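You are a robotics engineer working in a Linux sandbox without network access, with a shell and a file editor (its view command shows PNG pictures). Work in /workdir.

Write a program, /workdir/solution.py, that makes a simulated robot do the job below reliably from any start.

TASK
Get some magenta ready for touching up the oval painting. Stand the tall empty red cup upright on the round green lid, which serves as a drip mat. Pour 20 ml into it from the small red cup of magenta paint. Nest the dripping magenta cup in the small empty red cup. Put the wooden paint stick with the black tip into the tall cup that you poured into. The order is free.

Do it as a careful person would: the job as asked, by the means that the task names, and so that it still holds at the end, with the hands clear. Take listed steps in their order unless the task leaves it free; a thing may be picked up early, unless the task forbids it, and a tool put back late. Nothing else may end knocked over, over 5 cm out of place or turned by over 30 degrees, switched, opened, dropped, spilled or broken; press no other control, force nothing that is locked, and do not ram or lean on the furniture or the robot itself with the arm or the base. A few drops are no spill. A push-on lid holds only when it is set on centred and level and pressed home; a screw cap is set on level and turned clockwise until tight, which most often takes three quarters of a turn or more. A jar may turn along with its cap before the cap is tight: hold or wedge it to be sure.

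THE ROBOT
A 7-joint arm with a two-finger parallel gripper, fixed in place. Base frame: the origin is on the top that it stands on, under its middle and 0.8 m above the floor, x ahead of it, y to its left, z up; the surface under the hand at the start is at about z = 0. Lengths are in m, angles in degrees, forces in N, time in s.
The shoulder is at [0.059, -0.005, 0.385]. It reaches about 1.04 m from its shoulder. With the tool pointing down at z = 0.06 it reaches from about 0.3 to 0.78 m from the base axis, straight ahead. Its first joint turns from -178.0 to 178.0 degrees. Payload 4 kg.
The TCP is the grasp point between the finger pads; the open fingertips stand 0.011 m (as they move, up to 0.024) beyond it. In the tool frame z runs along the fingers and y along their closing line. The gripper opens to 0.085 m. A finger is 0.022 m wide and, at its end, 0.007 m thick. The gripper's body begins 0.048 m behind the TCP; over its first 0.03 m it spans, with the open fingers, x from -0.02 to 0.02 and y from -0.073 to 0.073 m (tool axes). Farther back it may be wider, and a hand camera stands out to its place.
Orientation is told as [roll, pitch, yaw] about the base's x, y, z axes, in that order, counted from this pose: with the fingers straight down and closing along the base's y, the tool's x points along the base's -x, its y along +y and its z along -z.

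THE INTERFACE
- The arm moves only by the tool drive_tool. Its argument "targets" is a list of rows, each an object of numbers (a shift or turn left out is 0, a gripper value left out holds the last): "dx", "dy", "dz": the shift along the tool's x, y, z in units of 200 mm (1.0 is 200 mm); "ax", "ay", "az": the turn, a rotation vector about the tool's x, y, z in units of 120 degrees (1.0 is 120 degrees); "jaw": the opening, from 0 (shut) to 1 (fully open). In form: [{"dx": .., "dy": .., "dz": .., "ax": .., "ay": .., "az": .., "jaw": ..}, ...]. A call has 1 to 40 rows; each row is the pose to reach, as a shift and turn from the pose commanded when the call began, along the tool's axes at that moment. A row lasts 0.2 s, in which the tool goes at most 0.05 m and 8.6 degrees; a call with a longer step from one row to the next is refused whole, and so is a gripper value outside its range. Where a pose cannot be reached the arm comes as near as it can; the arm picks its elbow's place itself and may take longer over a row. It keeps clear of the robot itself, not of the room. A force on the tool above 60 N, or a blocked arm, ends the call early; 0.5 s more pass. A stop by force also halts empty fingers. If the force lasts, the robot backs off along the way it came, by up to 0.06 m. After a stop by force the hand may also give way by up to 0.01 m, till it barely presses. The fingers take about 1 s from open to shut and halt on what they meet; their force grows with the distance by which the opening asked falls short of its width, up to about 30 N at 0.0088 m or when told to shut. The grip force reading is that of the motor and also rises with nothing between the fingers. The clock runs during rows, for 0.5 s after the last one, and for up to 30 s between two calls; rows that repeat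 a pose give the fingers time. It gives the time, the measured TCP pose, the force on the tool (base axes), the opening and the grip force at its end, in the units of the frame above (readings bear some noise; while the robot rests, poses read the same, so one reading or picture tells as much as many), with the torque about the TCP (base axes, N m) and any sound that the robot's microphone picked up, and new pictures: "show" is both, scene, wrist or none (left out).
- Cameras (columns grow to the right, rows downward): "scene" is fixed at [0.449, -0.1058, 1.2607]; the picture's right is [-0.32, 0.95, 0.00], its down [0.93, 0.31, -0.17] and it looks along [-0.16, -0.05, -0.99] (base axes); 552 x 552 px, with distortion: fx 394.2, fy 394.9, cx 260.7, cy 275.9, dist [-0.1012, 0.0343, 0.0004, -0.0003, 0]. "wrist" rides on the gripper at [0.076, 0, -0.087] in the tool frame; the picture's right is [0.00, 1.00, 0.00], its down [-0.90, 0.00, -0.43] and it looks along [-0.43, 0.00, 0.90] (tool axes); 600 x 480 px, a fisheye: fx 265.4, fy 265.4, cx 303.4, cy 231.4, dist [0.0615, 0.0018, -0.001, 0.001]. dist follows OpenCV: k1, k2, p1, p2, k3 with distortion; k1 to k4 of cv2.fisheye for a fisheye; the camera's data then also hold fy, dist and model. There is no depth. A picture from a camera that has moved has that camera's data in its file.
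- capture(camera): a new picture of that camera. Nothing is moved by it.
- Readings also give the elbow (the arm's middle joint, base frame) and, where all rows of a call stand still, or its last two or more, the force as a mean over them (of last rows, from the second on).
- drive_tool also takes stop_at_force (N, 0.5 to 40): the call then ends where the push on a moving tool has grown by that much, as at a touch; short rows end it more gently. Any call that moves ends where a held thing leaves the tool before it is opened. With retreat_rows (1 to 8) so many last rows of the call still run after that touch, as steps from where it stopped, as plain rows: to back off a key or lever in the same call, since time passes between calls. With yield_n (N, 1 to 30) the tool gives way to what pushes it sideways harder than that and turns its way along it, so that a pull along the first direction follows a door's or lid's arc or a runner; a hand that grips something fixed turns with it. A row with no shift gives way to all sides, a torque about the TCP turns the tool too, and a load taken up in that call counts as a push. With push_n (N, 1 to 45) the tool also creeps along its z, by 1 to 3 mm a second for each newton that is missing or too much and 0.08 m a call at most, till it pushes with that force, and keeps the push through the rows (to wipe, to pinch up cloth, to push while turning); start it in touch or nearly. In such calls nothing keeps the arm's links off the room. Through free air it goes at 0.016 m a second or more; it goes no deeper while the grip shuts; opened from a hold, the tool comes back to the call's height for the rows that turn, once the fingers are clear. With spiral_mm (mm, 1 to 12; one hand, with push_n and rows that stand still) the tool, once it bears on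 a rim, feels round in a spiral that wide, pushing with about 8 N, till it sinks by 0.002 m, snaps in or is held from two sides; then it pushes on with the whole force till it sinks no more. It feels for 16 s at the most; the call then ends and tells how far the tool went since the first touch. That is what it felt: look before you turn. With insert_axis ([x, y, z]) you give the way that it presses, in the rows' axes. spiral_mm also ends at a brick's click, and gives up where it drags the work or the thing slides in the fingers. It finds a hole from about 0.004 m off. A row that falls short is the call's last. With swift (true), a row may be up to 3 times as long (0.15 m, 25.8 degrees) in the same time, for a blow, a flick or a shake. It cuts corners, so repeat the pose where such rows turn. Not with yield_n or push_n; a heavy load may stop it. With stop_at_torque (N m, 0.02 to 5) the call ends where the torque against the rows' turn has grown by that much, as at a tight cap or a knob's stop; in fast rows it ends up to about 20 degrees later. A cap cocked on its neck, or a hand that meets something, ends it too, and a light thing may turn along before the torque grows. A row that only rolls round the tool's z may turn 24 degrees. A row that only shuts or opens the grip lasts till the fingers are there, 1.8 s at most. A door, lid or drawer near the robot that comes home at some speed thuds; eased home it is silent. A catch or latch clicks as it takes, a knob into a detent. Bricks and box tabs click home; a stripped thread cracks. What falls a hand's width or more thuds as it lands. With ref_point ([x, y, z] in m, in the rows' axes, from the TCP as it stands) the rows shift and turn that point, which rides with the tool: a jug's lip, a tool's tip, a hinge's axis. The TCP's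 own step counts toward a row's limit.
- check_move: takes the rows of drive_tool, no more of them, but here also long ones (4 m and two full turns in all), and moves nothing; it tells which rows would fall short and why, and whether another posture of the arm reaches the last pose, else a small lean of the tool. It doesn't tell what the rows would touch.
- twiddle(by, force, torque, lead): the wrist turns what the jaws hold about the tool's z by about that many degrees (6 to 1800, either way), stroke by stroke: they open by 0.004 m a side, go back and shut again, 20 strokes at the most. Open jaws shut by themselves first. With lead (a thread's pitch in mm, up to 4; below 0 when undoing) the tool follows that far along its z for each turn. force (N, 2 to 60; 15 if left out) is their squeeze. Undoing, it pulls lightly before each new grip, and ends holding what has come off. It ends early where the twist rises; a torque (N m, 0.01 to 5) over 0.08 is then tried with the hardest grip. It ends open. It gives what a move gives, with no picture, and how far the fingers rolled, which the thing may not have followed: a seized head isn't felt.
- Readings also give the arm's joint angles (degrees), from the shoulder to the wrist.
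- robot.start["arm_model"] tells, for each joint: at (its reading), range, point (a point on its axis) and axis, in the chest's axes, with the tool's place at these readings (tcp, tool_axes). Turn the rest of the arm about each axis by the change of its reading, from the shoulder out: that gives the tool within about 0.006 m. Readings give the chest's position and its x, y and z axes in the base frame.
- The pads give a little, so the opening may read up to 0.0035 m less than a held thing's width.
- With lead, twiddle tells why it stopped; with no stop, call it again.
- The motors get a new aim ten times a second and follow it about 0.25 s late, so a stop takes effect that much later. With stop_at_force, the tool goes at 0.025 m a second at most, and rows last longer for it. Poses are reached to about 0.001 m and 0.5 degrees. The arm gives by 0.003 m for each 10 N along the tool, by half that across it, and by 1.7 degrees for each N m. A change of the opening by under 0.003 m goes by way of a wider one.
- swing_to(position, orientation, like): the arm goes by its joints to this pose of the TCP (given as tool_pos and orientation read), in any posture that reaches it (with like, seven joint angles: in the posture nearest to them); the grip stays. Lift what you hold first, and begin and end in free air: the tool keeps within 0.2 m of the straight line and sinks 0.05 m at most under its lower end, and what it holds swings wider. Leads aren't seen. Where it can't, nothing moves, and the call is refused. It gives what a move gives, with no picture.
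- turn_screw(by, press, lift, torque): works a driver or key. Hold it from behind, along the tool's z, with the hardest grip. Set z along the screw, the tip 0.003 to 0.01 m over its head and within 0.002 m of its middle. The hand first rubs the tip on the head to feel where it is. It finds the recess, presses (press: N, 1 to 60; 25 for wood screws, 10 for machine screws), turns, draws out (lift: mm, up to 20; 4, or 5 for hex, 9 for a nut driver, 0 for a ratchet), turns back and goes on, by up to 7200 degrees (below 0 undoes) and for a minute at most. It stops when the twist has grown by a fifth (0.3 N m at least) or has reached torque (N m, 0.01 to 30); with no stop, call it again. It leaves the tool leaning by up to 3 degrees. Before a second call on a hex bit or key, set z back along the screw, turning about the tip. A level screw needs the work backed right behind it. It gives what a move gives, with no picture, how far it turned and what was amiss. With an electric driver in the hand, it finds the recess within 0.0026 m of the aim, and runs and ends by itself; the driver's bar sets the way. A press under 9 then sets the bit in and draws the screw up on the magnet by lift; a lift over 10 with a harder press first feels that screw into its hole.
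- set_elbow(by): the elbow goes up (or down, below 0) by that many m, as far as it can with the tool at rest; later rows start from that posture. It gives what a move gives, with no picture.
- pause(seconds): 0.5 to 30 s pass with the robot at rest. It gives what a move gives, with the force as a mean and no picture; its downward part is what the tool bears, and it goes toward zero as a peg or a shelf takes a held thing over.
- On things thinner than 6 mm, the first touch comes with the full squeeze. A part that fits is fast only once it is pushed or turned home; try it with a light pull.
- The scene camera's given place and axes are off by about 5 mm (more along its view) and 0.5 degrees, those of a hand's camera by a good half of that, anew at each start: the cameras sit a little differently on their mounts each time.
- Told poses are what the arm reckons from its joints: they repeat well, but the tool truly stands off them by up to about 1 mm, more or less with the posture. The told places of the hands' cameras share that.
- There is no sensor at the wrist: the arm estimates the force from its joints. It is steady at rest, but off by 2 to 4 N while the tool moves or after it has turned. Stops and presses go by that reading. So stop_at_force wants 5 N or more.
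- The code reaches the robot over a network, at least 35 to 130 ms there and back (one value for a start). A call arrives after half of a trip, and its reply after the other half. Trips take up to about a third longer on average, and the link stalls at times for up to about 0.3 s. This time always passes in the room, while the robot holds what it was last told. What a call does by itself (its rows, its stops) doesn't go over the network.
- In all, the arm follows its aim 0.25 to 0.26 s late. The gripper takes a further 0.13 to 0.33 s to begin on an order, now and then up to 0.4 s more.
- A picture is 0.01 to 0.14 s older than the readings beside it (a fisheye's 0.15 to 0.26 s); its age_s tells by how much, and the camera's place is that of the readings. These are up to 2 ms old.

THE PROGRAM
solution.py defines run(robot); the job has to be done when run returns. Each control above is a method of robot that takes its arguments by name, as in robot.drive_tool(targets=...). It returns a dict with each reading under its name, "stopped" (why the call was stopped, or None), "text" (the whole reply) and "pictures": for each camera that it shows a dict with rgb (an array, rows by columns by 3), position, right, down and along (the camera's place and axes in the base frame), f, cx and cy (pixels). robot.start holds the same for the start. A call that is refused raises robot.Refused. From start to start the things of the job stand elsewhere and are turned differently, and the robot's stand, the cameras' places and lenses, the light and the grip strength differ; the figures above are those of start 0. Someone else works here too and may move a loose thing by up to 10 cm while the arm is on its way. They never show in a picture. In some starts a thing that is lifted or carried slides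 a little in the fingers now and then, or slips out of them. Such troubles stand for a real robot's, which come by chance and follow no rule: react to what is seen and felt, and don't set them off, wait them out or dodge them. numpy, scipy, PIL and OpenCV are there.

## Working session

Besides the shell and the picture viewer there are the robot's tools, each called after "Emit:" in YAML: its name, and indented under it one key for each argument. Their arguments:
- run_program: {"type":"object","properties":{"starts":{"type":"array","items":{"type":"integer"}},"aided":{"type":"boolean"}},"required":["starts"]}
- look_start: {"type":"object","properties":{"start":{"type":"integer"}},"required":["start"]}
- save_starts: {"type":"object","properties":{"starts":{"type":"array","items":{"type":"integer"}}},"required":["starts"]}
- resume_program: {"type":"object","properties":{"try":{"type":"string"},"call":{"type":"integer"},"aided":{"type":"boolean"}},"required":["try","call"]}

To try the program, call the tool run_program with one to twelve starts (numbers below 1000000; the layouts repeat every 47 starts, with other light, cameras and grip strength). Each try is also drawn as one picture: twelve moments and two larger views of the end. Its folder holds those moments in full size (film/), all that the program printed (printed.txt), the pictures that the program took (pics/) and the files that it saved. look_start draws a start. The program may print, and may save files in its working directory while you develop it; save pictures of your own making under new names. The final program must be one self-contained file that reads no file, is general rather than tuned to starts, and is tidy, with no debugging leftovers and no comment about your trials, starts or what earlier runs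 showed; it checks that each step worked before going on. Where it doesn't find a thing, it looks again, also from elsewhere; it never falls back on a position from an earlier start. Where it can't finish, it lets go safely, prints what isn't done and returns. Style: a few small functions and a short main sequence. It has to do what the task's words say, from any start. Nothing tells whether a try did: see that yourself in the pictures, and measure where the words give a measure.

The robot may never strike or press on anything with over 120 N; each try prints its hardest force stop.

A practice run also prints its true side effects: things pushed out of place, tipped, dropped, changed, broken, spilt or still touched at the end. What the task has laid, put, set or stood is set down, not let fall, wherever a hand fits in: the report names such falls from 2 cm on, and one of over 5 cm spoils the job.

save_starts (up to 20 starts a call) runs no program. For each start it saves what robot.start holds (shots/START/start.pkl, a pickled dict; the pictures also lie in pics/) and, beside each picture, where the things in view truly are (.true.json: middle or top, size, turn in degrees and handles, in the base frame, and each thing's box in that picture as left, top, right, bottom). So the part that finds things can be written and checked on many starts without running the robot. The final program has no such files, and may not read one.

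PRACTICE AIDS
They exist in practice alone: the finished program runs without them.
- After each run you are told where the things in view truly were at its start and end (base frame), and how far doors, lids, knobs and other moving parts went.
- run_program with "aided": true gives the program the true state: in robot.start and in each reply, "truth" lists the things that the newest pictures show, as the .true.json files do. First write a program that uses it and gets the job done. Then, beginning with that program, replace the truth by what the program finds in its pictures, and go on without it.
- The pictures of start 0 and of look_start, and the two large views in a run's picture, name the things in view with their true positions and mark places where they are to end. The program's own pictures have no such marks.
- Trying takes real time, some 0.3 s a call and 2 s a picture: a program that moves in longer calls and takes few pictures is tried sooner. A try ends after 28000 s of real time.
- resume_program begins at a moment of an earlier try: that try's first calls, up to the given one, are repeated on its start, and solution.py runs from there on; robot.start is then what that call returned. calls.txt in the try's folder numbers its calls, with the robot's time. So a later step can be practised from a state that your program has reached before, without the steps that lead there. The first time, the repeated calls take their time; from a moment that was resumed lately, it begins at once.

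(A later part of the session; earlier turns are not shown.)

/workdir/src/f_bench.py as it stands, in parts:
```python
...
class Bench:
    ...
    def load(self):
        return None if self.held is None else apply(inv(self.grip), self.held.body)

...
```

```bash
cd /workdir && cat src/f_bench.py src/g_skills.py src/h_job.py
```

```text
# ---------------------------------------------------------------- looking and planning

# The way to the work, the work and the way out, as tool poses; grip is the tool's pose in the held thing's frame.
Move = namedtuple("Move", "anchor grip way_in way_out")
HEADINGS = np.arange(0, 360, 10)
FOUND = 0.4


def from_shoulder(angle, radius, z, side=0.0):
    return shift(*SHOULDER[:2]) @ yaw(angle) @ shift(radius, side, z)


def middle(thing, pose):
    return place(pose @ shift((STICK_TIP + STICK_END) / 2 if thing is STICK else 0))


class Bench:
    """What the robot knows of the table and of the thing in its hand."""

    def __init__(self, arm):
        self.arm = arm
        self.paper, self.mount = PAPER_RGB, np.eye(4)
        self.clutter = None
        self.poses = {}
        self.held = self.grip = None
        self.poured = 0.0

    def shoot(self):
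        return self.arm.robot.capture(camera="wrist")["pictures"]["wrist"], self.arm.pose, self.arm.gap

    def develop(self, shot):
        view = View(*shot, self.paper, self.mount)
        self.paper = view.paper
        if self.clutter:
            self.clutter.carve(view)
        return view

    def look(self):
        return self.develop(self.shoot())

    def visit(self, poses, count):
        """Pictures from the first poses that the arm can reach, keeping above all clutter."""
        shots = []
        for pose in poses:
            path = arc(self.arm.pose, within_reach(pose), 0.3)
            if len(shots) < count and self.arm.can_follow(path):
                self.arm.follow(path)
                shots.append(self.shoot())
        return shots

    def sweep(self, offset=0):
        """Pictures of the whole table."""
        angles = np.array([-80, -40, 0, 40, 80]) + offset
        near = from_shoulder(angles, 0.32, 0.36) @ yaw([-30, 50, -50, 50, -10]) @ lean(0)
        far = from_shoulder(angles[::-1], 0.5, 0.36) @ lean(30)
        return self.visit([*near, *far], 10)

    def survey(self):
        """Calibrates the camera, maps the clutter and finds the painting and the things of the job."""
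        shots = self.sweep()
        self.mount = mount_error([self.develop(shot) for shot in shots])
        views = [self.develop(shot) for shot in shots]
        self.clutter = Clutter(views)
        for thing in (PAINTING, TALL, PAINT, SPARE, LID, STICK):
            self.search_table(thing, views)

    def search_table(self, thing, views):
        spots = table_grid(0.025 if thing is PAINTING else 0.008).reshape(-1, 3)
        pose, score = self.search(thing, views, spots[self.clutter.on_table(spots)])
        if score > 0.6 * FOUND:
            self.poses[thing] = pose

    def search(self, thing, views, spots):
        painting = None if thing is PAINTING else self.poses.get(PAINTING)
        if thing is SPARE and TALL in self.poses:
            spots = spots[norm((spots - place(self.poses[TALL]))[:, :2], axis=1) > TALL.radius + 0.01]
        return search(views, thing, spots, painting)

    def search_near(self, thing, views):
        """Looks for the thing as far from its last place as someone may have moved it; says whether it is there."""
        last = place(self.poses[thing])
        spots = np.mgrid[-0.15:0.15:0.006, -0.15:0.15:0.006, 0:1].reshape(3, -1).T
        pose, score = self.search(thing, views, last + spots[norm(spots, axis=1) < 0.15])
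        if score > FOUND:
            self.poses[thing] = pose
        return score > FOUND

    def inspect(self, target, count):
        """Views of a place on the table from above, the hand being empty."""
        offset = target - SHOULDER
        radius = norm(offset[:2])
        attitude = lean(np.interp(radius, [0.35, 0.7, 0.9], [5, 25, 45]))
        stations = [(-0.13, 0.1), (-0.13, -0.1), (-0.06, 0)][-count:] + [(0.03, -0.1), (0.03, 0.1), (0.1, 0)]
        poses = [from_shoulder(bearing(offset), radius + out, 0.29, side) @ attitude for out, side in stations]
        return [self.develop(shot) for shot in self.visit(poses, count)]

    def locate(self, thing, count=2):
        """Finds the thing afresh: near its last place, else anywhere on the table."""
        for offset in (15, -15, None):
            if thing in self.poses and self.search_near(thing, self.inspect(middle(thing, self.poses[thing]), count)):
                return self.poses[thing]
            if offset:
                self.search_table(thing, [self.develop(shot) for shot in self.sweep(offset)])
        raise Trouble(f"the {thing.name} is not to be seen")

    def confirm(self, thing, view):
        """Refines the thing's pose from a close view; says whether it is still where it was."""
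        spread = [0.003, 0.003, 0, 0, 0, 1.5 * (thing is STICK)]
        pose, score = refine([view], thing.outline, self.poses[thing], spread, self.poses.get(PAINTING))
        still = score > FOUND and norm(place(pose) - place(self.poses[thing])) < 0.012
        if still:
            self.poses[thing] = pose
        return still

    def room(self, *ignored):
        """All obstacles but the held thing and the ignored ones."""
        clutter = self.clutter
        clutter.erase(over_stand)
        points = [stand_points()]
        for thing, pose in self.poses.items():
            if thing is self.held:
                continue
            body = apply(pose, thing.body)
            footprint = spatial.cKDTree(body[:, :2])
            clutter.erase(lambda cells: footprint.query(cells[:, :2], distance_upper_bound=0.014)[0] < 1)
            if thing not in ignored:
                points.append(body)
        return Room(np.concatenate(points + [clutter.surface()]))

    def load(self):
        return None if self.held is None else apply(inv(self.grip), self.held.body)

    def cost(self, room, thing, move, taking):
        """Near 0 for a move with ample room, infinite for one that cannot be made."""
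        path = np.array([*move.way_in, *move.way_out])
        effort = strain(path)
        if effort > 1:
            return np.inf
        overhead = within_reach(shift(z=0.12) @ path[0])
        gaps = room.gaps([overhead, *path], thing.open_gap)
        if move.grip is not None:
            carried = [move.way_in[-1], *move.way_out] if taking else move.way_in
            gaps = np.r_[gaps, room.gaps(carried, None, apply(inv(move.grip), thing.body)).min()]
        if gaps.min() < -0.006:
            return np.inf
        crowding = (1 - gaps / room.AMPLE) ** 2
        return crowding.max() + 3 * crowding.mean() + 1500 * max(0.003 - gaps.min(), 0) + 0.6 * effort ** 3

    def ranked(self, room, thing, moves, taking):
        costs = [self.cost(room, thing, move, taking) for move in moves]
        return [(costs[index], moves[index]) for index in np.argsort(costs) if np.isfinite(costs[index])]

    def approach(self, room, ranking):
        """Brings the hand to the start of the best move that the arm can make, and returns that move."""
        for _, move in ranking[:25]:
            ways = [arc(self.arm.pose, move.way_in[0], height) for height in np.arange(0.1, 0.42, 0.06)]
            gaps = np.array([self.narrowest(room, way) for way in ways])
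            for way in (ways[np.argmax(gaps >= gaps.max() - 0.002)], ways[-1]):
                if self.arm.can_follow([*way, *move.way_in[1:], *move.way_out]):
                    self.arm.follow(way, 0.55 if self.held else 1.0)
                    return move
        raise Trouble("the hand has no clear way there")

    def narrowest(self, room, way):
        gap = room.gaps(way, self.arm.gap).min()
        return gap if self.held is None else min(gap, room.gaps(way, None, self.load()).min())


# ---------------------------------------------------------------- moves

NESTED_HEIGHT = 0.026
CUP_FLOOR = 0.002
TARGET_ML = 20.0
GUARD_FORCE = 10


def upright(pose):
    return shift(*place(pose))


def backed(pose, distance=0.07):
    return pose @ shift(z=-distance)


def way_from_painting(bench, thing, pose, wanted):
    """The shortest shift that takes a round thing's middle the wanted distance from the painting's edge."""
    if PAINTING not in bench.poses or thing is STICK:
        return np.zeros(3)
    edge = apply(bench.poses[PAINTING], painting_outline(0, 0, 720))
    offsets = (place(pose) - edge) * [1, 1, 0]
    nearest = offsets[norm(offsets, axis=1).argmin()]
    side = -1 if over_painting(place(pose), bench.poses[PAINTING]) else 1
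    return side * nearest / norm(nearest) * max(wanted - side * norm(nearest), 0)


def fingertip(tilt):
    """The leaning hand with the lowest corner of its nearly shut fingertips at the origin."""
    return lean(tilt) @ shift(0.011 * np.sign(tilt), 0, -0.0235)


def cup_grip(cup, tilt):
    return shift(z=cup.height) @ lean(tilt) @ shift(z=cup.hold_depth)


def taking_moves(bench, thing, grip):
    pose = bench.poses[thing]
    aside = way_from_painting(bench, thing, pose, thing.radius + 0.012)
    moves = []
    for anchor in [np.eye(4)] if thing is STICK else yaw(HEADINGS):
        grasp = pose @ anchor @ grip
        lifts = [shift(z=0.004), shift(*aside[:2], 0.004), shift(*aside[:2], 0.075)]
        moves.append(Move(anchor, grip, [backed(grasp), grasp], [lift @ grasp for lift in lifts]))
    return moves


def lookout(target, thing):
    """From here the camera sees the target beyond the held thing."""
    return shift(z=target.height) @ lean(20) @ shift(-0.025, 0, -0.085 - max(thing.height, 0.04))


def setting_path(height):
    return [shift(z=height + 0.075), shift(z=height + 0.035), shift(z=height)]


def pouring_pose(angle):
    """The magenta cup, tipped by the angle with its lip low over the tall cup, in the tall cup's frame."""
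    rise = min(PAINT.height * np.cos(np.radians(angle)), 0.022 / np.tan(np.radians(angle + 9)))
    return shift(-0.01, 0, TALL.height + 0.008 + rise) @ pitch(angle) @ shift(-PAINT.radius, 0, -PAINT.height)


def pouring_path(first, last):
    return [pouring_pose(angle) for angle in np.linspace(first, last, 9)]


def dipping_path():
    """The stick going in steeply and then leaning toward the rim, in the tall cup's frame."""
    stages = [(0.004, TALL.height + 0.03, 12), (0.008, 0.015, 12), (0.012, CUP_FLOOR + 0.004, 24)]
    return [shift(x, 0, z) @ pitch(90 - slant) @ shift(-STICK_TIP) for x, z, slant in stages]


JOBS = {"stand": (TALL, LID, setting_path(LID.height)),
        "pour": (PAINT, TALL, pouring_path(0, 64)),
        "nest": (PAINT, SPARE, setting_path(NESTED_HEIGHT)),
        "dip": (STICK, TALL, dipping_path())}


def job_moves(bench, job, grip):
    thing, target, path = JOBS[job]
    moves = []
    for anchor in yaw(HEADINGS):
        frame = bench.poses[target] @ anchor
        work = [frame @ pose @ grip for pose in path]
        leave = work[0] if job == "pour" else backed(work[-1])
        moves.append(Move(anchor, grip, [frame @ lookout(target, thing), *work], [leave]))
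    return moves


def job_room(bench, job):
    thing, target, _ = JOBS[job]
    return bench.room(thing, target)


# ---------------------------------------------------------------- skills

def take(bench, thing, grips, jobs):
    """Picks the thing up with the grip that best suits both the taking and the jobs that follow."""
    arm = bench.arm
    room = bench.room(thing)
    rooms = {job: job_room(bench, job) for job in jobs}
    ranking = []
    for grip, dislike in grips:
        options = bench.ranked(room, thing, taking_moves(bench, thing, grip), taking=True)
        for job in jobs if options else []:
            dislike += min(bench.cost(rooms[job], thing, move, False) for move in job_moves(bench, job, grip))
        ranking += [(cost + dislike, move) for cost, move in options if np.isfinite(dislike)]
    if not ranking:
        raise NoGrasp(f"there is no room to grasp the {thing.name}")
    arm.set_gap(thing.open_gap)
    planned = bench.poses[thing]
    move = bench.approach(bench.room(), sorted(ranking, key=lambda option: option[0]))
    if not bench.confirm(thing, bench.look()):
        raise Trouble(f"the {thing.name} is no longer where it was")
    way_in, way_out = (bench.poses[thing] @ inv(planned) @ np.array(way) for way in (move.way_in, move.way_out))
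    reach_in(arm, way_in, to_touch=thing is STICK)
    arm.set_gap(thing.hold_gap)
    bench.held = thing
    bench.grip = inv(bench.poses[thing] @ move.anchor) @ arm.pose
    if not 0 < arm.gap - thing.hold_gap + 0.0005 < 0.008:
        raise Trouble(f"the fingers did not close on the {thing.name}")
    return way_out


class NoGrasp(Trouble):
    """The hand cannot get at a thing where it lies."""


def reach_in(arm, way_in, to_touch):
    """Goes to the last pose, gently at the end; with to_touch, on until the fingertips meet what lies there."""
    goal = way_in[-1]
    arm.follow([way_in[0], backed(goal, 0.04)], 0.5)
    if arm.follow([shift(z=0.005 * to_touch) @ goal], 0.12, stop_at_force=GUARD_FORCE):
        raise Trouble("the hand met something on its way in")
    if to_touch and not arm.follow([shift(z=-0.005) @ goal], 0.025, stop_at_force=5):
        raise Trouble("the fingertips found nothing to touch")


def check_hold(bench, view):
    """Measures how the held thing now sits in the fingers."""
    thing, hand = bench.held, bench.arm.pose
    if abs(bench.arm.gap - thing.hold_gap - 0.003) > 0.005:
        raise Lost(f"the fingers have let go of the {thing.name}")
    pivot = shift(*place(bench.grip))
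    patches = [patch._replace(points=apply(inv(pivot), patch.points)) for patch in thing.outline]
    expected = hand @ inv(bench.grip) @ pivot
    before = agreement([view], patches, expected[None])[0]
    pose, score = refine([view], patches, expected, [0.003, 0.001, 0.004, 3, 6, 2 * (thing is STICK)])
    bench.debug = (before, score, inv(expected) @ pose)
    if score < 0.15:
        raise Lost(f"the {thing.name} is not in the fingers")


class Lost(Trouble):
    """The held thing has left the fingers."""


def lift(bench, way_out):
    bench.arm.follow(way_out, 0.25)
    check_hold(bench, bench.look())


def release(bench, pose):
    """Lets go of the held thing, which then stands at the pose, and backs away."""
    thing = bench.held
    bench.arm.set_gap(thing.open_gap)
    bench.poses[thing], bench.held = pose, None
    bench.arm.follow([backed(bench.arm.pose)], 0.3)


def bring(bench, job):
    """Carries the held thing to where the job's target is in view; returns the target's frame and that view."""
    thing, target, _ = JOBS[job]
    for _ in range(4):
        room = job_room(bench, job)
        move = bench.approach(bench.room(), bench.ranked(room, thing, job_moves(bench, job, bench.grip), taking=False))
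        view = bench.look()
        check_hold(bench, view)
        if bench.confirm(target, view):
            return bench.poses[target] @ move.anchor, view
        views = [view]
        for offset in (shift(-0.06, 0, -0.06), shift(-0.12, 0, -0.1)):
            path = [within_reach(move.way_in[0] @ offset)]
            if bench.arm.can_follow(path):
                bench.arm.follow(path, 0.4)
                views.append(bench.look())
        if not bench.search_near(target, views):
            break
    raise Trouble(f"the {target.name} is not to be seen")


def slide(bench, thing, spot, travel):
    """Presses the fingertips on a spot of a flat thing (in its frame) and draws it over the table."""
    arm, room, planned = bench.arm, bench.room(thing), bench.poses[thing]
    moves = []
    for attitude in (yaw(HEADINGS)[:, None] @ np.array([fingertip(tilt) for tilt in (-15, 15, 30, 45)])).reshape(-1, 4, 4):
        touch = upright(planned @ shift(*spot, thing.height)) @ attitude
        moves.append(Move(None, None, [backed(touch), touch], [shift(*travel) @ touch, backed(shift(*travel) @ touch)]))
    arm.set_gap(0.0)
    move = bench.approach(bench.room(), bench.ranked(room, thing, moves, taking=False))
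    if not bench.confirm(thing, bench.look()):
        raise Trouble(f"the {thing.name} is no longer where it was")
    reach_in(arm, bench.poses[thing] @ inv(planned) @ np.array(move.way_in), to_touch=True)
    pressed = shift(z=-0.0012) @ arm.pose
    arm.follow([pressed, shift(*travel) @ pressed], 0.08)
    arm.follow([backed(arm.pose)], 0.3)
    arm.set_gap(MAX_GAP)
    bench.poses[thing] = shift(*travel) @ bench.poses[thing]


def paint_volume(view, cup):
    """Millilitres in the tall cup at this pose, from the height at which its wall meets the paint."""
    heights = np.arange(-0.01, 0.04, 0.0002)
    radii = np.interp(heights, [-0.085, 0.085], [0.0105, 0.0345])
    colours = view.colours_at(apply(cup, ring(radii, heights, 72).reshape(-1, 3)).reshape(len(heights), 72, 3))
    tint = 1 - colours[..., 1] / (colours[..., 0] + 1)
    if np.median(tint[0]) < 0.5:
        return 0.0
    green = colours[..., 1]
    half = (np.median(green[:10]) + np.median(green[-20:], axis=0)) / 2
    level = np.median(heights[np.argmax(green > half, axis=0)])
    wet = (heights > CUP_FLOOR) & (heights <= level)
    return 1e6 * np.sum(np.pi * radii[wet] ** 2 * 0.0002)


# ---------------------------------------------------------------- the job

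def cup_grips(cup, tilts):
    return [(cup_grip(cup, tilt), abs(tilt - 20) / 100) for tilt in tilts]


def clear_lid(bench):
    """Draws the lid out from under the painting far enough for the tall cup to stand on its middle."""
    for _ in range(3):
        travel = way_from_painting(bench, LID, bench.locate(LID), TALL.radius + 0.01)
        if norm(travel) < 0.006:
            return
        slide(bench, LID, 0.018 * travel[:2] / norm(travel), travel)
    raise Trouble("the lid stays under the painting")


def stand_tall_cup(bench):
    if bench.held is not TALL:
        clear_lid(bench)
        bench.locate(TALL, 3)
        lift(bench, take(bench, TALL, cup_grips(TALL, (0, 10, 20, 30, 40, 50, 57)), ["stand"]))
    frame, _ = bring(bench, "stand")
    path = frame @ np.array(JOBS["stand"][2]) @ bench.grip
    bench.arm.follow(path[:2], 0.4)
    bench.arm.follow(path[2:], 0.1, stop_at_force=6)
    release(bench, upright(frame @ shift(z=LID.height)))
    if not bench.confirm(TALL, bench.look()):
        bench.locate(TALL)
    if norm((place(bench.poses[TALL]) - place(frame))[:2]) > 0.012:
        raise Trouble("the tall cup is off the middle of the lid")


def clear_spare(bench):
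    """Sets the small empty cup just clear of the painting if it stands under it."""
    travel = way_from_painting(bench, SPARE, bench.locate(SPARE), SPARE.radius + 0.012)
    if norm(travel) > 0.006:
        way_out = take(bench, SPARE, cup_grips(SPARE, (-40, -30, -20, 10, 20, 30, 40, 50)), [])
        bench.arm.follow([*way_out[:2], shift(z=-0.004) @ way_out[1]], 0.1)
        release(bench, upright(bench.arm.pose @ inv(bench.grip)))
        bench.poses[SPARE][2, 3] = 0


def take_paint(bench, jobs):
    if bench.held is not PAINT:
        clear_spare(bench)
        bench.locate(PAINT)
        lift(bench, take(bench, PAINT, cup_grips(PAINT, (10, 20, 30, 40)), jobs))


def pour_paint(bench):
    take_paint(bench, ["pour", "nest"])
    frame, view = bring(bench, "pour")
    watch = bench.arm.pose
    bench.poured = paint_volume(view, bench.poses[TALL])
    angle = 30
    for _ in range(6):
        if bench.poured > TARGET_ML - 0.7:
            return
        angle = max(angle + 0.8 * (TARGET_ML - bench.poured), 48)
        path = frame @ np.array(pouring_path(0, angle)) @ bench.grip
        bench.arm.follow(path[:5], 0.4)
        bench.arm.follow(path[5:], 0.2)
        bench.arm.pause(6)
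        bench.arm.follow(path[:2:-1], 0.4)
        bench.arm.pause(1.5)
        bench.arm.follow([*path[2::-1], watch], 0.4)
        view = bench.look()
        check_hold(bench, view)
        if not bench.confirm(TALL, view):
            raise Trouble("the tall cup is no longer where it was")
        bench.poured = paint_volume(view, bench.poses[TALL])
        print("angle", angle, "poured", bench.poured)
    raise Trouble(f"only {bench.poured:.0f} ml came out")


def nest_cups(bench):
    take_paint(bench, ["nest"])
    frame, _ = bring(bench, "nest")
    path = frame @ np.array(JOBS["nest"][2]) @ bench.grip
    bench.arm.follow(path[:2], 0.3)
    bench.arm.follow([shift(z=-0.008) @ path[2]], 0.06, stop_at_force=5)
    release(bench, upright(frame @ shift(z=NESTED_HEIGHT)))
    if not bench.confirm(PAINT, bench.look()):
        raise Trouble("the magenta cup does not sit in the empty one")


def stick_grips():
    return [(shift(-0.11) @ yaw(turn) @ fingertip(tilt), abs(tilt * (1 - turn / 90) - 35) / 100 + turn / 400)
            for turn in (0, 180) for tilt in (-45, -30, -15, 15, 30, 45)]


def add_stick(bench):
    if bench.held is not STICK:
        pose = bench.locate(STICK)
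        try:
            lift(bench, take(bench, STICK, stick_grips(), ["dip"]))
        except NoGrasp:
            inward = (SHOULDER - place(pose)) * [1, 1, 0]
            slide(bench, STICK, (-0.1, 0), 0.1 * inward / norm(inward))
            raise
    frame, _ = bring(bench, "dip")
    path = frame @ np.array(JOBS["dip"][2]) @ bench.grip
    bench.arm.follow(path[:1], 0.5)
    bench.arm.follow(path[1:], 0.2)
    release(bench, frame @ JOBS["dip"][2][-1])
    bench.inspect(place(frame), 1)


def recover(bench, trouble):
    arm = bench.arm
    if bench.held and (isinstance(trouble, Lost) or "left the tool" in str(trouble) or "did not close" in str(trouble)):
        arm.set_gap(bench.held.open_gap)
        bench.held = None
    try:
        if place(arm.pose)[2] < 0.12:
            arm.follow([backed(arm.pose, 0.06) if bench.held is None else shift(z=0.06) @ arm.pose], 0.3)
    except Trouble:
        pass
    if bench.held is None:
        arm.set_gap(MAX_GAP)


def run(robot):
    bench = Bench(Arm(robot))
    bench.arm.unwind()
    bench.survey()
    for step in (stand_tall_cup, pour_paint, nest_cups, add_stick):
        for _ in range(4):
            try:
                step(bench)
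                break
            except Trouble as trouble:
                print(f"{step.__name__}: {trouble}")
                recover(bench, trouble)
        else:
            print("Not done:", step.__name__)
            return
```

```bash
cd /workdir && cat dbg.py lg.sh dev.py t8.py
```

```text
# ======================= development wrapper (not part of the final program)
import pickle, time, traceback
np.set_printoptions(precision=3, suppress=True, linewidth=200)
NAMES = {TALL: 'mixing cup', SPARE: 'spare paint cup', PAINT: 'cup of magenta paint', LID: 'tub lid', STICK: 'paint stick', PAINTING: 'oval painting'}
LOG, SHOTS, TRUTH, STATE = [], [], {}, {}
def log(*a):
    LOG.append('%6.1f ' % STATE['t'] + ' '.join(str(x) for x in a))
class Spy:
    def __init__(s, robot): s.r = robot; s.start = robot.start; s.Refused = robot.Refused; s.n = 0; s.see(robot.start)
    def see(s, r):
        STATE['t'] = r.get('t') or STATE.get('t', 0)
        for t in r.get('truth') or []:
            o = TRUTH.get(t['name'])
            b = STATE.get('bench')
            if o and t['name'] not in ('yoghurt pot','jar lid','wet coaster','stir stick') and norm(np.subtract(o['centre'], t['centre'])) > .004 and not (b and b.held and NAMES[b.held] == t['name']): log('MOVED', t['name'], o['centre'], '->', t['centre'], 'tilt', t.get('tilt'))
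            TRUTH[t['name']] = t
        for l in r['text'].split('\n'):
            if 'heard' in l or ('out of reach' in l): log('TEXT', l[:150])
    def __getattr__(s, name):
        def call(**kw):
            r = getattr(s.r, name)(**kw); s.see(r)
            if name == 'check_move' and 'fall short' in r['text']: log('  check:', r['text'][:170].replace('\n', ' '))
            if r.get('stopped'): log('  stop:', r['stopped'][:70], r['tool_pos'])
            return r
        return call
def off(thing, pose):
    t = TRUTH.get(NAMES[thing])
    if pose is None or t is None: return '-'
    c = middle(thing, pose) if thing is STICK else place(pose @ shift(z=thing.height / 2))
    return np.round(1e3 * (c - t['centre']), 1)[:2 if thing is PAINTING else 3], t.get('tilt')
def wrapfn(owner, name, after):
    get = (lambda: owner[name]) if isinstance(owner, dict) else (lambda: getattr(owner, name))
    f = get()
    def g(*a, **k):
        t = time.time()
        try: r = f(*a, **k)
        except Trouble as e:
            log(name, 'TROUBLE', e); raise
        after(r, *a, dt=time.time() - t, **k); return r
    g.__name__ = name
    owner.__setitem__(name, g) if isinstance(owner, dict) else setattr(owner, name, g)
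def a_shoot(r, b, dt):
    STATE['bench'] = b
    SHOTS.append(dict(r[0], pose=r[1], gap=r[2], tag='', t=STATE['t'], truth=dict(TRUTH), held=b.held and b.held.name, grip=b.grip, mount=b.mount, poses={t.name: p.copy() for t, p in b.poses.items()}))
wrapfn(Bench, 'shoot', a_shoot)
wrapfn(Bench, 'search', lambda r, b, th, v, s, dt: log('search', th.name, 'pic', len(SHOTS) - 1, '%.2f' % r[1], off(th, r[0])))
wrapfn(Bench, 'survey', lambda r, b, dt: log('mount', place(b.mount) * 1e3, turn_of(b.mount), 'real %.0fs' % dt))
def a_confirm(r, b, th, v, dt):
    log('confirm', th.name, 'pic', len(SHOTS) - 1, r, '%.2f' % agreement([v], th.outline, b.poses[th][None], b.poses.get(PAINTING))[0], off(th, b.poses[th]))
wrapfn(Bench, 'confirm', a_confirm)
def a_approach(r, b, room, ranking, dt):
    k = [m is r for _, m in ranking].index(True); p = r.way_in[-1]
    log('approach #%d/%d cost %.2f' % (k, len(ranking), ranking[k][0]), 'swivel %.0f tilt %.0f' % (swivel(p), np.degrees(np.arctan2(p[2, 0], -p[2, 2]))), 'q', np.round(b.arm.reply['joint angles']).astype(int))
wrapfn(Bench, 'approach', a_approach)
def a_hold(r, b, v, dt):
    d = b.debug
    log('hold', b.held.name, 'pic', len(SHOTS) - 1, 'gap', b.arm.gap, 'score %.2f -> %.2f' % d[:2], np.round(place(d[2]) * 1e3, 1), np.round(turn_of(d[2]), 1), 'err', off(b.held, b.arm.pose @ inv(b.grip)))
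G = globals()
wrapfn(G, 'check_hold', a_hold)
wrapfn(G, 'take', lambda r, b, th, *a, dt: log('took', th.name, b.arm.gap, b.arm.reply['gripper_force'], 'real %.0fs' % dt))
wrapfn(G, 'release', lambda r, b, p, dt: log('released'))
wrapfn(G, 'paint_volume', lambda r, *a, dt: log('volume pic', len(SHOTS) - 1, r))
_run = run
def run(robot):
    t = time.time()
    try: _run(Spy(robot))
    except Exception: print(traceback.format_exc()[-900:]); log(traceback.format_exc())
    finally:
        log('real %.0fs' % (time.time() - t))
        open('log.txt', 'w').write('\n'.join(LOG) + '\n')
        pickle.dump((SHOTS, TRUTH), open('pics.pkl', 'wb'))
#!/bin/sh
# lg.sh run start [n]
grep -v -E 'MOVED (yoghurt|jar lid|wet coaster|stir stick)' /workdir/runs/$1_start$2/log.txt | sed 's/array//g; s/  */ /g' | cut -c1-170 | head -${3:-60}
import pickle,glob,time,sys,os
src=''.join(open(f).read() for f in sorted(glob.glob('/workdir/src/*.py')))
exec(compile(src,'src','exec'))
np.set_printoptions(precision=3,suppress=True,linewidth=200)
def load(f,mount=None):
    if mount is None: mount=mount_error(load(f,np.eye(4))[0][:15])
    pics,T=pickle.load(open(f,'rb'));paper=PAPER_RGB;V=[]
    for p in pics:
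        v=View(p,p['pose'],p['gap'],paper,mount);paper=v.paper;v.tag=p['tag'];v.hand=p['pose'];V.append(v)
    return V,T
def paint(v):
    im=np.zeros(v.classes.shape+(3,),np.uint8);im[v.classes&SEEN>0]=(0,0,160)
    for b,c in((TABLE,(150,110,60)),(WOOD,(255,220,120)),(RED,(255,0,0)),(MAGENTA,(255,0,255)),(GREEN,(0,200,0)),(BLACK,(40,40,40)),(PALE,(220,220,220))): im[v.classes&b>0]=c
    return cv2.resize(im,v.rgb.shape[1::-1],interpolation=cv2.INTER_AREA)
def tile(ims,cols,f='/workdir/v/m.jpg',s=1):
    ims=[np.clip(i,0,255).astype(np.uint8) for i in ims];ims+=[ims[0]*0]*(-len(ims)%cols)
    M=np.vstack([np.hstack(ims[k:k+cols]) for k in range(0,len(ims),cols)])
    cv2.imwrite(f,cv2.resize(M,None,fx=s,fy=s,interpolation=cv2.INTER_AREA if s<1 else cv2.INTER_CUBIC)[...,::-1],[1,92])
from dev import *
class FakeArm: gap=.085
def mk(f):
    V,T=load(f);b=Bench(FakeArm());b.clutter=Clutter(V[:10])
    for th in (PAINTING,TALL,PAINT,SPARE,LID,STICK): b.search_table(th,V[:10])
    for v in V[10:]: b.clutter.carve(v)
    return b,V,T
def hmap(b,T,S):
    C=b.clutter;H=np.zeros(C.table.shape);ij=np.round((S[:,:2]-C.cells[0,0,0,:2])/.01).astype(int);np.maximum.at(H,tuple(ij.T),S[:,2])
    im=cv2.applyColorMap((np.clip(H/.27,0,1)*255).astype(np.uint8),cv2.COLORMAP_TURBO)[...,::-1].copy();im[(H==0)]=255;im[(H==0)&~C.table]=180
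    im=cv2.resize(im,None,fx=3,fy=3,interpolation=cv2.INTER_NEAREST)
    for n,t in T.items(): cv2.circle(im,(int((t['centre'][1]+1.005)*300),int((t['centre'][0]+.305)*300)),int(min(t.get('size',[0,0])[:2])*150),(255,0,255) if 'mix' in n else (0,0,0),1)
    return im
def best(b,room,th,moves,taking):
    r=b.ranked(room,th,moves,taking)
    return '%5.2f/%4.0f/%-2d'%(r[0][0],swivel(r[0][1].way_in[-1]),len(r)) if r else '     -       '
if __name__=='__main__':
    ims=[]
    for f in sorted(glob.glob(sys.argv[1])):
        b,V,T=mk(f);print(f);t=time.time()
        ims.append(hmap(b,T,b.room().tree.data))
        def show(th,grips,jobs):
            room=b.room(th);print(' take',*[best(b,room,th,taking_moves(b,th,g),True) for g,_ in grips])
            for j in jobs: room=job_room(b,j);print(' %-4s'%j[:4],*[best(b,room,th,job_moves(b,j,g),False) for g,_ in grips])
        show(TALL,cup_grips(TALL,(0,10,20,30,40,50,57)),['stand'])
        b.poses[TALL]=b.poses[LID]@shift(z=.01)
        show(PAINT,cup_grips(PAINT,(10,20,30,40)),['pour','nest'])
        show(STICK,stick_grips(),['dip']);print(' %.0fs'%(time.time()-t))
    tile(ims,3)
```

View /workdir/start0/pics/000_scene.png

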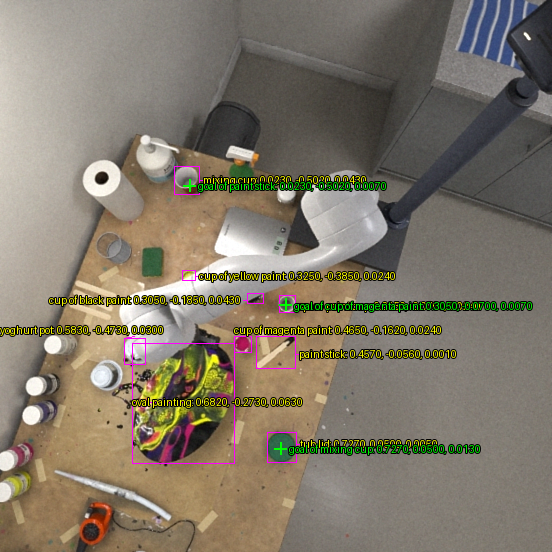

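```bash
cd /workdir && ls runs | tail -20 && ls runs/033_start* | head -30 && cat p_f.py && python3 -c "
import pickle
s=pickle.load(open('shots/0/start.pkl','rb'))
print(s['arm_model']); print(s.keys()); print(s['text'][:1500])"; cat shots/0/pics/000_scene.true.json | head -c 3500
```

```text
029_start385
029_start9
030_start103
030_start197
030_start244
030_start32
030_start385
030_start9
031_start244
031_start32
031_start385
031_start9
032_start244
032_start32
032_start385
032_start9
033_start3
033_start32
033_start45
033_start9
runs/033_start3:
calls.txt
film
film.png
log.txt
pics
printed.txt
solution.py

runs/033_start32:
calls.txt
film
film.png
log.txt
pics
printed.txt
solution.py

runs/033_start45:
calls.txt
film
film.png
log.txt
pics
printed.txt
solution.py

runs/033_start9:
calls.txt
film
import json
def tr(r,n): return [t for t in r['truth'] if t['name']==n][0]
def run(robot):
    a=Arm(robot);a.unwind();name='mixing cup'
    rng=np.random.default_rng(int(robot.start['pictures']['scene']['f']*10))
    r=robot.capture(camera='scene');c=np.array(tr(r,name)['centre'])*[1,1,0];h0=bearing(c-SHOULDER);far=norm(c[:2])>.7
    a.follow(arc(a.pose,within_reach(shift(*c)@yaw(h0)@shift(0,0,.17)@lean(50 if far else 25)),.3));r=robot.capture(camera='wrist')
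    out=[];L=open('log.txt','w')
    def st(r):
        t=tr(r,name);d=(inv(yaw(h))@shift(*(np.array(t['centre'])-r['tool_pos'])))[:3,3]*1e3
        return '%.1f/%.1f u%.0f z%.0f t%.0f'%(r['finger_gap']*1e3,r['gripper_force'],d[0],d[2],t['tilt'])
    def go(p,s):
        try: a.follow(p,s);return ''
        except Trouble as e:
            if 'left' not in str(e): raise
            return 'LEFT '+go(p[-1:],s)
    try:
      for i in range(14):
        t=tr(r,name);c=np.array(t['centre'])*[1,1,0]
        h=h0+rng.uniform(-12,12);tilt=rng.uniform(48,57) if far else rng.uniform(28,42);w=rng.choice([.064,.0655]);zc=.05 if w<.065 else .055
        e=rng.uniform(-.003,.003,2)
        g=shift(*c)@yaw(h)@shift(e[0]-.0035,e[1],zc)@lean(tilt)@shift(-.011,0,-.005)
        a.follow([backed(g,.06),g],.4);t0=a.reply['t']
        r=robot.drive_tool(targets=[{'jaw':w/.085}]);dt=r['t']-t0;a.note(r);a.pause(.5);S=[st(a.reply)]
        S.append(go([shift(z=.05)@g],.2)+st(a.reply));a.pause(4);S.append(st(a.reply))
        up=a.pose;S.append(go([shift(z=.05)@up@shift(0,.05,-.04),shift(z=.05)@up@shift(0,-.05,-.04),up],.6)+st(a.reply))
        if i<3: robot.capture(camera='wrist')
        x=go([g],.15);r=robot.drive_tool(targets=[{'jaw':1}]);a.note(r);a.follow([backed(g,.06)],.4);r=a.reply
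        d=(inv(yaw(h))@shift(*(np.array(tr(r,name)['centre'])-c)))[:3,3]*1e3
        print('T%.0f w%.1f rel%2.0f e%2.0f dt%.1f'%(tilt,w*1e3,(h-t['yaw'])%36,e[0]*1e3,dt),*S,x+'end %.0f %.0f %.0f'%tuple(d),sep=' | ',file=L)
        if tr(r,name)['tilt']>5: break
    except Exception as e: print(repr(e))
    L.close()
{'at': [-14.33, 27.44, 30.16, 77.45, -13.67, 78.63, -135.66], 'range': [[-175.0, 175.0], [-126.0, 126.0], [-175.0, 175.0], [2.0, 145.0], [-175.0, 175.0], [-117.0, 117.0], [-175.0, 175.0]], 'point': [[0.06, 0.0, -0.1283], [0.0587, -0.0052, 0.0], [0.151, -0.0354, 0.1867], [0.2491, -0.0547, 0.372], [0.3994, -0.1929, 0.3296], [0.4738, -0.2654, 0.3088], [0.4741, -0.2654, 0.1414]], 'axis': [[0.0, 0.0, 1.0], [0.2475, 0.9689, 0.0], [-0.4465, 0.1141, -0.8875], [0.646, 0.7274, -0.2316], [-0.7014, 0.6853, 0.1961], [0.6989, 0.7152, 0.0002], [-0.0009, 0.0006, 1.0]], 'slides': [False, False, False, False, False, False, False], 'tcp': [0.4742, -0.2655, -0.0007], 'tool_axes': [[-1.0, 0.0, -0.0009], [0.0, 1.0, -0.0006], [0.0009, -0.0006, -1.0]]}
dict_keys(['stopped', 'text', 't', 'tool_pos', 'orientation', 'wrist_force', 'torque', 'finger_gap', 'gripper_force', 'joint angles', 'elbow', 'chest position', 'chest axes', 'pictures', 'arm_model'])
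t: 0.0
tool_pos: [0.4741, -0.2658, 0.384]
orientation: [0.0, -0.1, 0.0]
wrist_force: [0.0, 0.0, 0.0]
torque: [0.0, 0.0, 0.0]
finger_gap: 0.0851
gripper_force: 0.1
joint angles: [-14.3, 27.4, 30.2, 77.4, -13.7, 78.6, -135.7]
elbow: [0.249, -0.055, 0.757]
chest position: [0.0, 0.0001, 0.3847]
chest axes: [[1.0, -0.0004, 0.0], [0.0004, 1.0, 0.0], [0.0, 0.0, 1.0]]
{"time_s": 0.0, "things": [{"name": "mixing cup", "centre": [0.023, -0.502, 0.043], "size": [0.072, 0.068, 0.085], "yaw": -131.0, "tilt": 0, "foot_top_z": [0.0, 0.085], "box": [174, 166, 199, 194]}, {"name": "tub lid", "centre": [0.727, 0.05, 0.005], "size": [0.089, 0.089, 0.01], "yaw": -38.0, "tilt": 0, "foot_top_z": [0.0, 0.01], "box": [267, 432, 296, 462]}, {"name": "cup of magenta paint", "centre": [0.465, -0.162, 0.024], "size": [0.048, 0.046, 0.048], "yaw": -16.0, "tilt": 0, "foot_top_z": [0.0, 0.048], "box": [234, 336, 251, 352]}, {"name": "spare paint cup", "centre": [0.305, -0.07, 0.024], "size": [0.048, 0.046, 0.048], "yaw": 144.0, "tilt": 0, "foot_top_z": [0.0, 0.048], "box": [279, 295, 295, 312]}, {"name": "paint stick", "centre": [0.457, -0.056, 0.001], "size": [0.018, 0.15, 0.002], "yaw": 56.0, "tilt": 0, "foot_top_z": [0.0, 0.002], "box": [256, 336, 295, 368]}, {"name": "oval painting", "centre": [0.682, -0.273, 0.063], "size": [0.387, 0.25, 0.006], "yaw": 165.0, "tilt": 0, "foot_top_z": [0.06, 0.066], "box": [132, 343, 234, 463]}, {"name": "cup of black paint", "centre": [0.305, -0.185, 0.043], "size": [0.072, 0.068, 0.085], "yaw": 180.0, "tilt": 0, "foot_top_z": [0.0, 0.085], "box": [247, 293, 263, 303]}, {"name": "cup of purple paint", "centre": [0.32, -0.295, 0.024], "size": [0.048, 0.046, 0.048], "yaw": 111.0, "tilt": 0, "foot_top_z": [0.0, 0.048]}, {"name": "cup of yellow paint", "centre": [0.325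, -0.385, 0.024], "size": [0.048, 0.046, 0.048], "yaw": 110.0, "tilt": 0, "foot_top_z": [0.0, 0.048], "box": [182, 270, 195, 280]}, {"name": "yoghurt pot", "centre": [0.583, -0.473, 0.03], "size": [0.096, 0.096, 0.061], "yaw": -37.0, "tilt": 180, "foot_top_z": [0.0, 0.061], "box": [124, 338, 145, 364]}]}
```

```bash
cd /workdir && ls runs/033_start3/pics runs/033_start9/pics && cat runs/033_start3/log.txt runs/033_start9/log.txt | cut -c1-200 | head -30 && python3 - <<'E'
import cv2,glob,numpy as np
fs=[sorted(glob.glob(f'runs/033_start{s}/pics/*wrist.png'))[k] for s in (3,9) for k in (1,2)]
print(fs)
ims=[cv2.imread(f) for f in fs]
cv2.imwrite('v/m.jpg',np.vstack([np.hstack(ims[:2]),np.hstack(ims[2:])]))
E
```

```text
runs/033_start3/pics:
000_scene.json
000_scene.png
000_wrist.json
000_wrist.png
003_scene.json
003_scene.png
005_wrist.json
005_wrist.png
014_wrist.json
014_wrist.png
027_wrist.json
027_wrist.png
040_wrist.json
040_wrist.png

runs/033_start9/pics:
000_scene.json
000_scene.png
000_wrist.json
000_wrist.png
003_scene.json
003_scene.png
005_wrist.json
005_wrist.png
014_wrist.json
014_wrist.png
027_wrist.json
027_wrist.png
040_wrist.json
040_wrist.png
T51 w65.5 rel26 e-1 dt1.4 | 66.5/0.0 u15 z-7 t0 | 66.5/0.0 u15 z-22 t0 | 66.5/0.0 u15 z-21 t0 | 66.5/0.5 u15 z-22 t0 | end 0 0 43
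T52 w65.5 rel 5 e-2 dt1.3 | 66.0/0.1 u16 z-6 t0 | 66.5/0.5 u16 z-25 t0 | 66.5/0.3 u16 z-25 t0 | 66.5/0.3 u15 z-26 t1 | end 0 0 43
T56 w65.5 rel34 e 1 dt1.4 | 66.0/0.0 u13 z-5 t0 | 66.5/0.3 u13 z-23 t0 | 66.5/0.4 u13 z-24 t0 | 66.5/0.3 u12 z-24 t1 | end 0 0 43
T49 w65.5 rel 0 e-3 dt1.2 | 66.0/0.0 u17 z-6 t0 | 66.5/0.4 u17 z-26 t1 | 66.5/0.4 u17 z-27 t1 | 66.5/0.1 u17 z-26 t1 | end 1 -2 43
T50 w65.5 rel 2 e 2 dt1.1 | 66.0/0.1 u12 z-7 t0 | 66.5/0.5 u12 z-22 t0 | 66.5/0.1 u12 z-22 t1 | 66.5/0.1 u12 z-22 t1 | end 1 0 43
T52 w64.0 rel24 e-0 dt1.3 | 63.9/0.0 u14 z-1 t0 | 63.9/0.1 u15 z-9 t0 | 63.9/0.4 u15 z-9 t0 | 64.4/0.2 u15 z-9 t0 | end 0 2 43
T56 w65.5 rel16 e-1 dt1.3 | 66.0/0.0 u15 z-6 t0 | 66.0/0.2 u14 z-16 t1 | 66.0/0.5 u14 z-16 t1 | 66.0/0.3 u15 z-16 t1 | end 1 -0 43
T57 w64.0 rel19 e-3 dt1.4 | 63.9/0.0 u16 z-0 t0 | 63.9/0.0 u17 z-8 t0 | 63.9/0.0 u17 z-8 t0 | 63.9/0.4 u17 z-8 t0 | end 1 3 43
T50 w65.5 rel35 e-1 dt1.1 | 66.0/0.0 u16 z-6 t0 | 66.0/0.1 u15 z-24 t1 | 66.0/0.1 u15 z-25 t1 | 66.0/0.3 u15 z-25 t1 | end 0 -1 43
T55 w64.0 rel21 e 3 dt1.1 | 63.9/0.1 u11 z-1 t0 | 63.9/0.0 u12 z-5 t0 | 63.9/0.1 u12 z-5 t0 | 63.9/0.1 u12 z-6 t0 | end 0 2 43
T56 w64.0 rel 0 e-1 dt1.2 | 63.9/0.0 u15 z-0 t0 | 63.9/0.5 u15 z-16 t1 | 63.9/0.8 u15 z-16 t1 | 63.9/0.4 u16 z-16 t1 | end 1 0 43
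T50 w65.5 rel17 e-3 dt1.1 | 66.0/0.0 u17 z-7 t0 | 66.0/0.2 u17 z-18 t0 | 66.0/0.1 u17 z-18 t0 | 66.0/0.2 u18 z-18 t0 | end 1 -2 43
T52 w65.5 rel36 e-3 dt1.1 | 66.0/0.2 u17 z-7 t0 | 66.0/0.5 u15 z-25 t1 | 66.0/0.4 u15 z-25 t1 | 66.0/0.3 u16 z-25 t2 | end -0 3 43
T53 w64.0 rel19 e-3 dt1.3 | 63.9/0.0 u17 z-1 t0 | 63.9/0.6 u17 z-9 t1 | 63.9/0.1 u17 z-8 t1 | 63.9/0.2 u17 z-9 t1 | end 0 0 43
T28 w64.0 rel 6 e-2 dt1.2 | 64.4/0.1 u16 z-6 t0 | 64.4/0.4 u15 z-17 t3 | 64.4/0.2 u14 z-19 t5 | 64.4/0.1 u14 z-19 t6 | end -3 0 43
T31 w64.0 rel12 e 1 dt1.4 | 64.4/0.0 u14 z-6 t0 | 64.4/0.2 u15 z-16 t0 | 64.4/0.3 u15 z-16 t0 | 64.4/0.2 u15 z-16 t1 | end 1 -1 43
T34 w65.5 rel 5 e-2 dt1.4 | 66.4/0.0 u17 z-11 t0 | 66.4/0.5 u16 z-26 t1 | 66.4/0.2 u15 z-26 t3 | 66.4/0.1 u15 z-26 t4 | end -1 0 43
T35 w64.0 rel16 e 2 dt1.4 | 64.4/0.0 u13 z-5 t0 | 64.4/0.2 u13 z-10 t0 | 64.4/0.3 u13 z-10 t0 | 64.4/0.3 u13 z-10 t0 | end 0 0 43
T28 w64.0 rel16 e 2 dt1.3 | 64.4/0.4 u15 z-6 t0 | 64.4/0.5 u15 z-14 t1 | 64.4/0.2 u15 z-15 t1 | 64.4/0.1 u15 z-15 t1 | end 2 3 43
T37 w65.5 rel11 e-2 dt1.4 | 66.0/0.1 u17 z-9 t0 | 66.4/0.1 u18 z-26 t1 | 66.4/0.1 u18 z-27 t1 | 66.4/0.1 u17 z-27 t1 | end 0 -4 43
T35 w65.5 rel 1 e-0 dt1.1 | 66.0/0.1 u17 z-9 t0 | 66.4/0.1 u15 z-24 t1 | 66.4/0.6 u15 z-24 t1 | 66.4/0.5 u15 z-24 t2 | end 1 1 43
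T35 w64.0 rel 5 e-2 dt1.2 | 64.0/0.0 u18 z-4 t0 | 64.4/0.1 u17 z-19 t1 | 64.4/0.1 u17 z-19 t1 | 64.4/0.0 u17 z-19 t3 | end 1 2 43
T33 w65.5 rel13 e 2 dt1.2 | 66.0/0.1 u14 z-10 t0 | 66.0/0.1 u14 z-22 t1 | 66.0/0.1 u14 z-23 t1 | 66.4/0.1 u14 z-23 t1 | end 0 1 43
T36 w65.5 rel11 e-3 dt1.4 | 66.0/0.2 u18 z-9 t0 | 66.0/0.3 u19 z-29 t0 | 66.0/0.3 u19 z-29 t0 | 66.0/0.8 u19 z-29 t1 | end 1 1 43
T36 w64.0 rel 6 e-0 dt1.4 | 64.0/0.1 u15 z-4 t0 | 64.0/0.2 u14 z-16 t1 | 64.0/0.2 u14 z-16 t1 | 64.0/0.2 u15 z-16 t3 | end 1 -3 43
T33 w65.5 rel 5 e 2 dt1.5 | 66.0/0.0 u13 z-11 t0 | 66.0/0.3 u12 z-21 t2 | 66.0/0.3 u11 z-22 t3 | 66.0/0.1 u12 z-23 t4 | end -1 1 43
T42 w65.5 rel 4 e-1 dt1.1 | 66.0/0.1 u16 z-8 t0 | 66.0/0.0 u16 z-24 t0 | 66.0/0.0 u16 z-24 t0 | 66.0/0.1 u15 z-24 t1 | end 1 1 43
T29 w64.0 rel 1 e 1 dt1.4 | 64.0/0.0 u15 z-5 t0 | 64.0/0.6 u15 z-10 t1 | 64.0/0.6 u15 z-11 t1 | 64.0/0.1 u14 z-11 t2 | end -0 2 43
['runs/033_start3/pics/005_wrist.png', 'runs/033_start3/pics/014_wrist.png', 'runs/033_start9/pics/005_wrist.png', 'runs/033_start9/pics/014_wrist.png']
```

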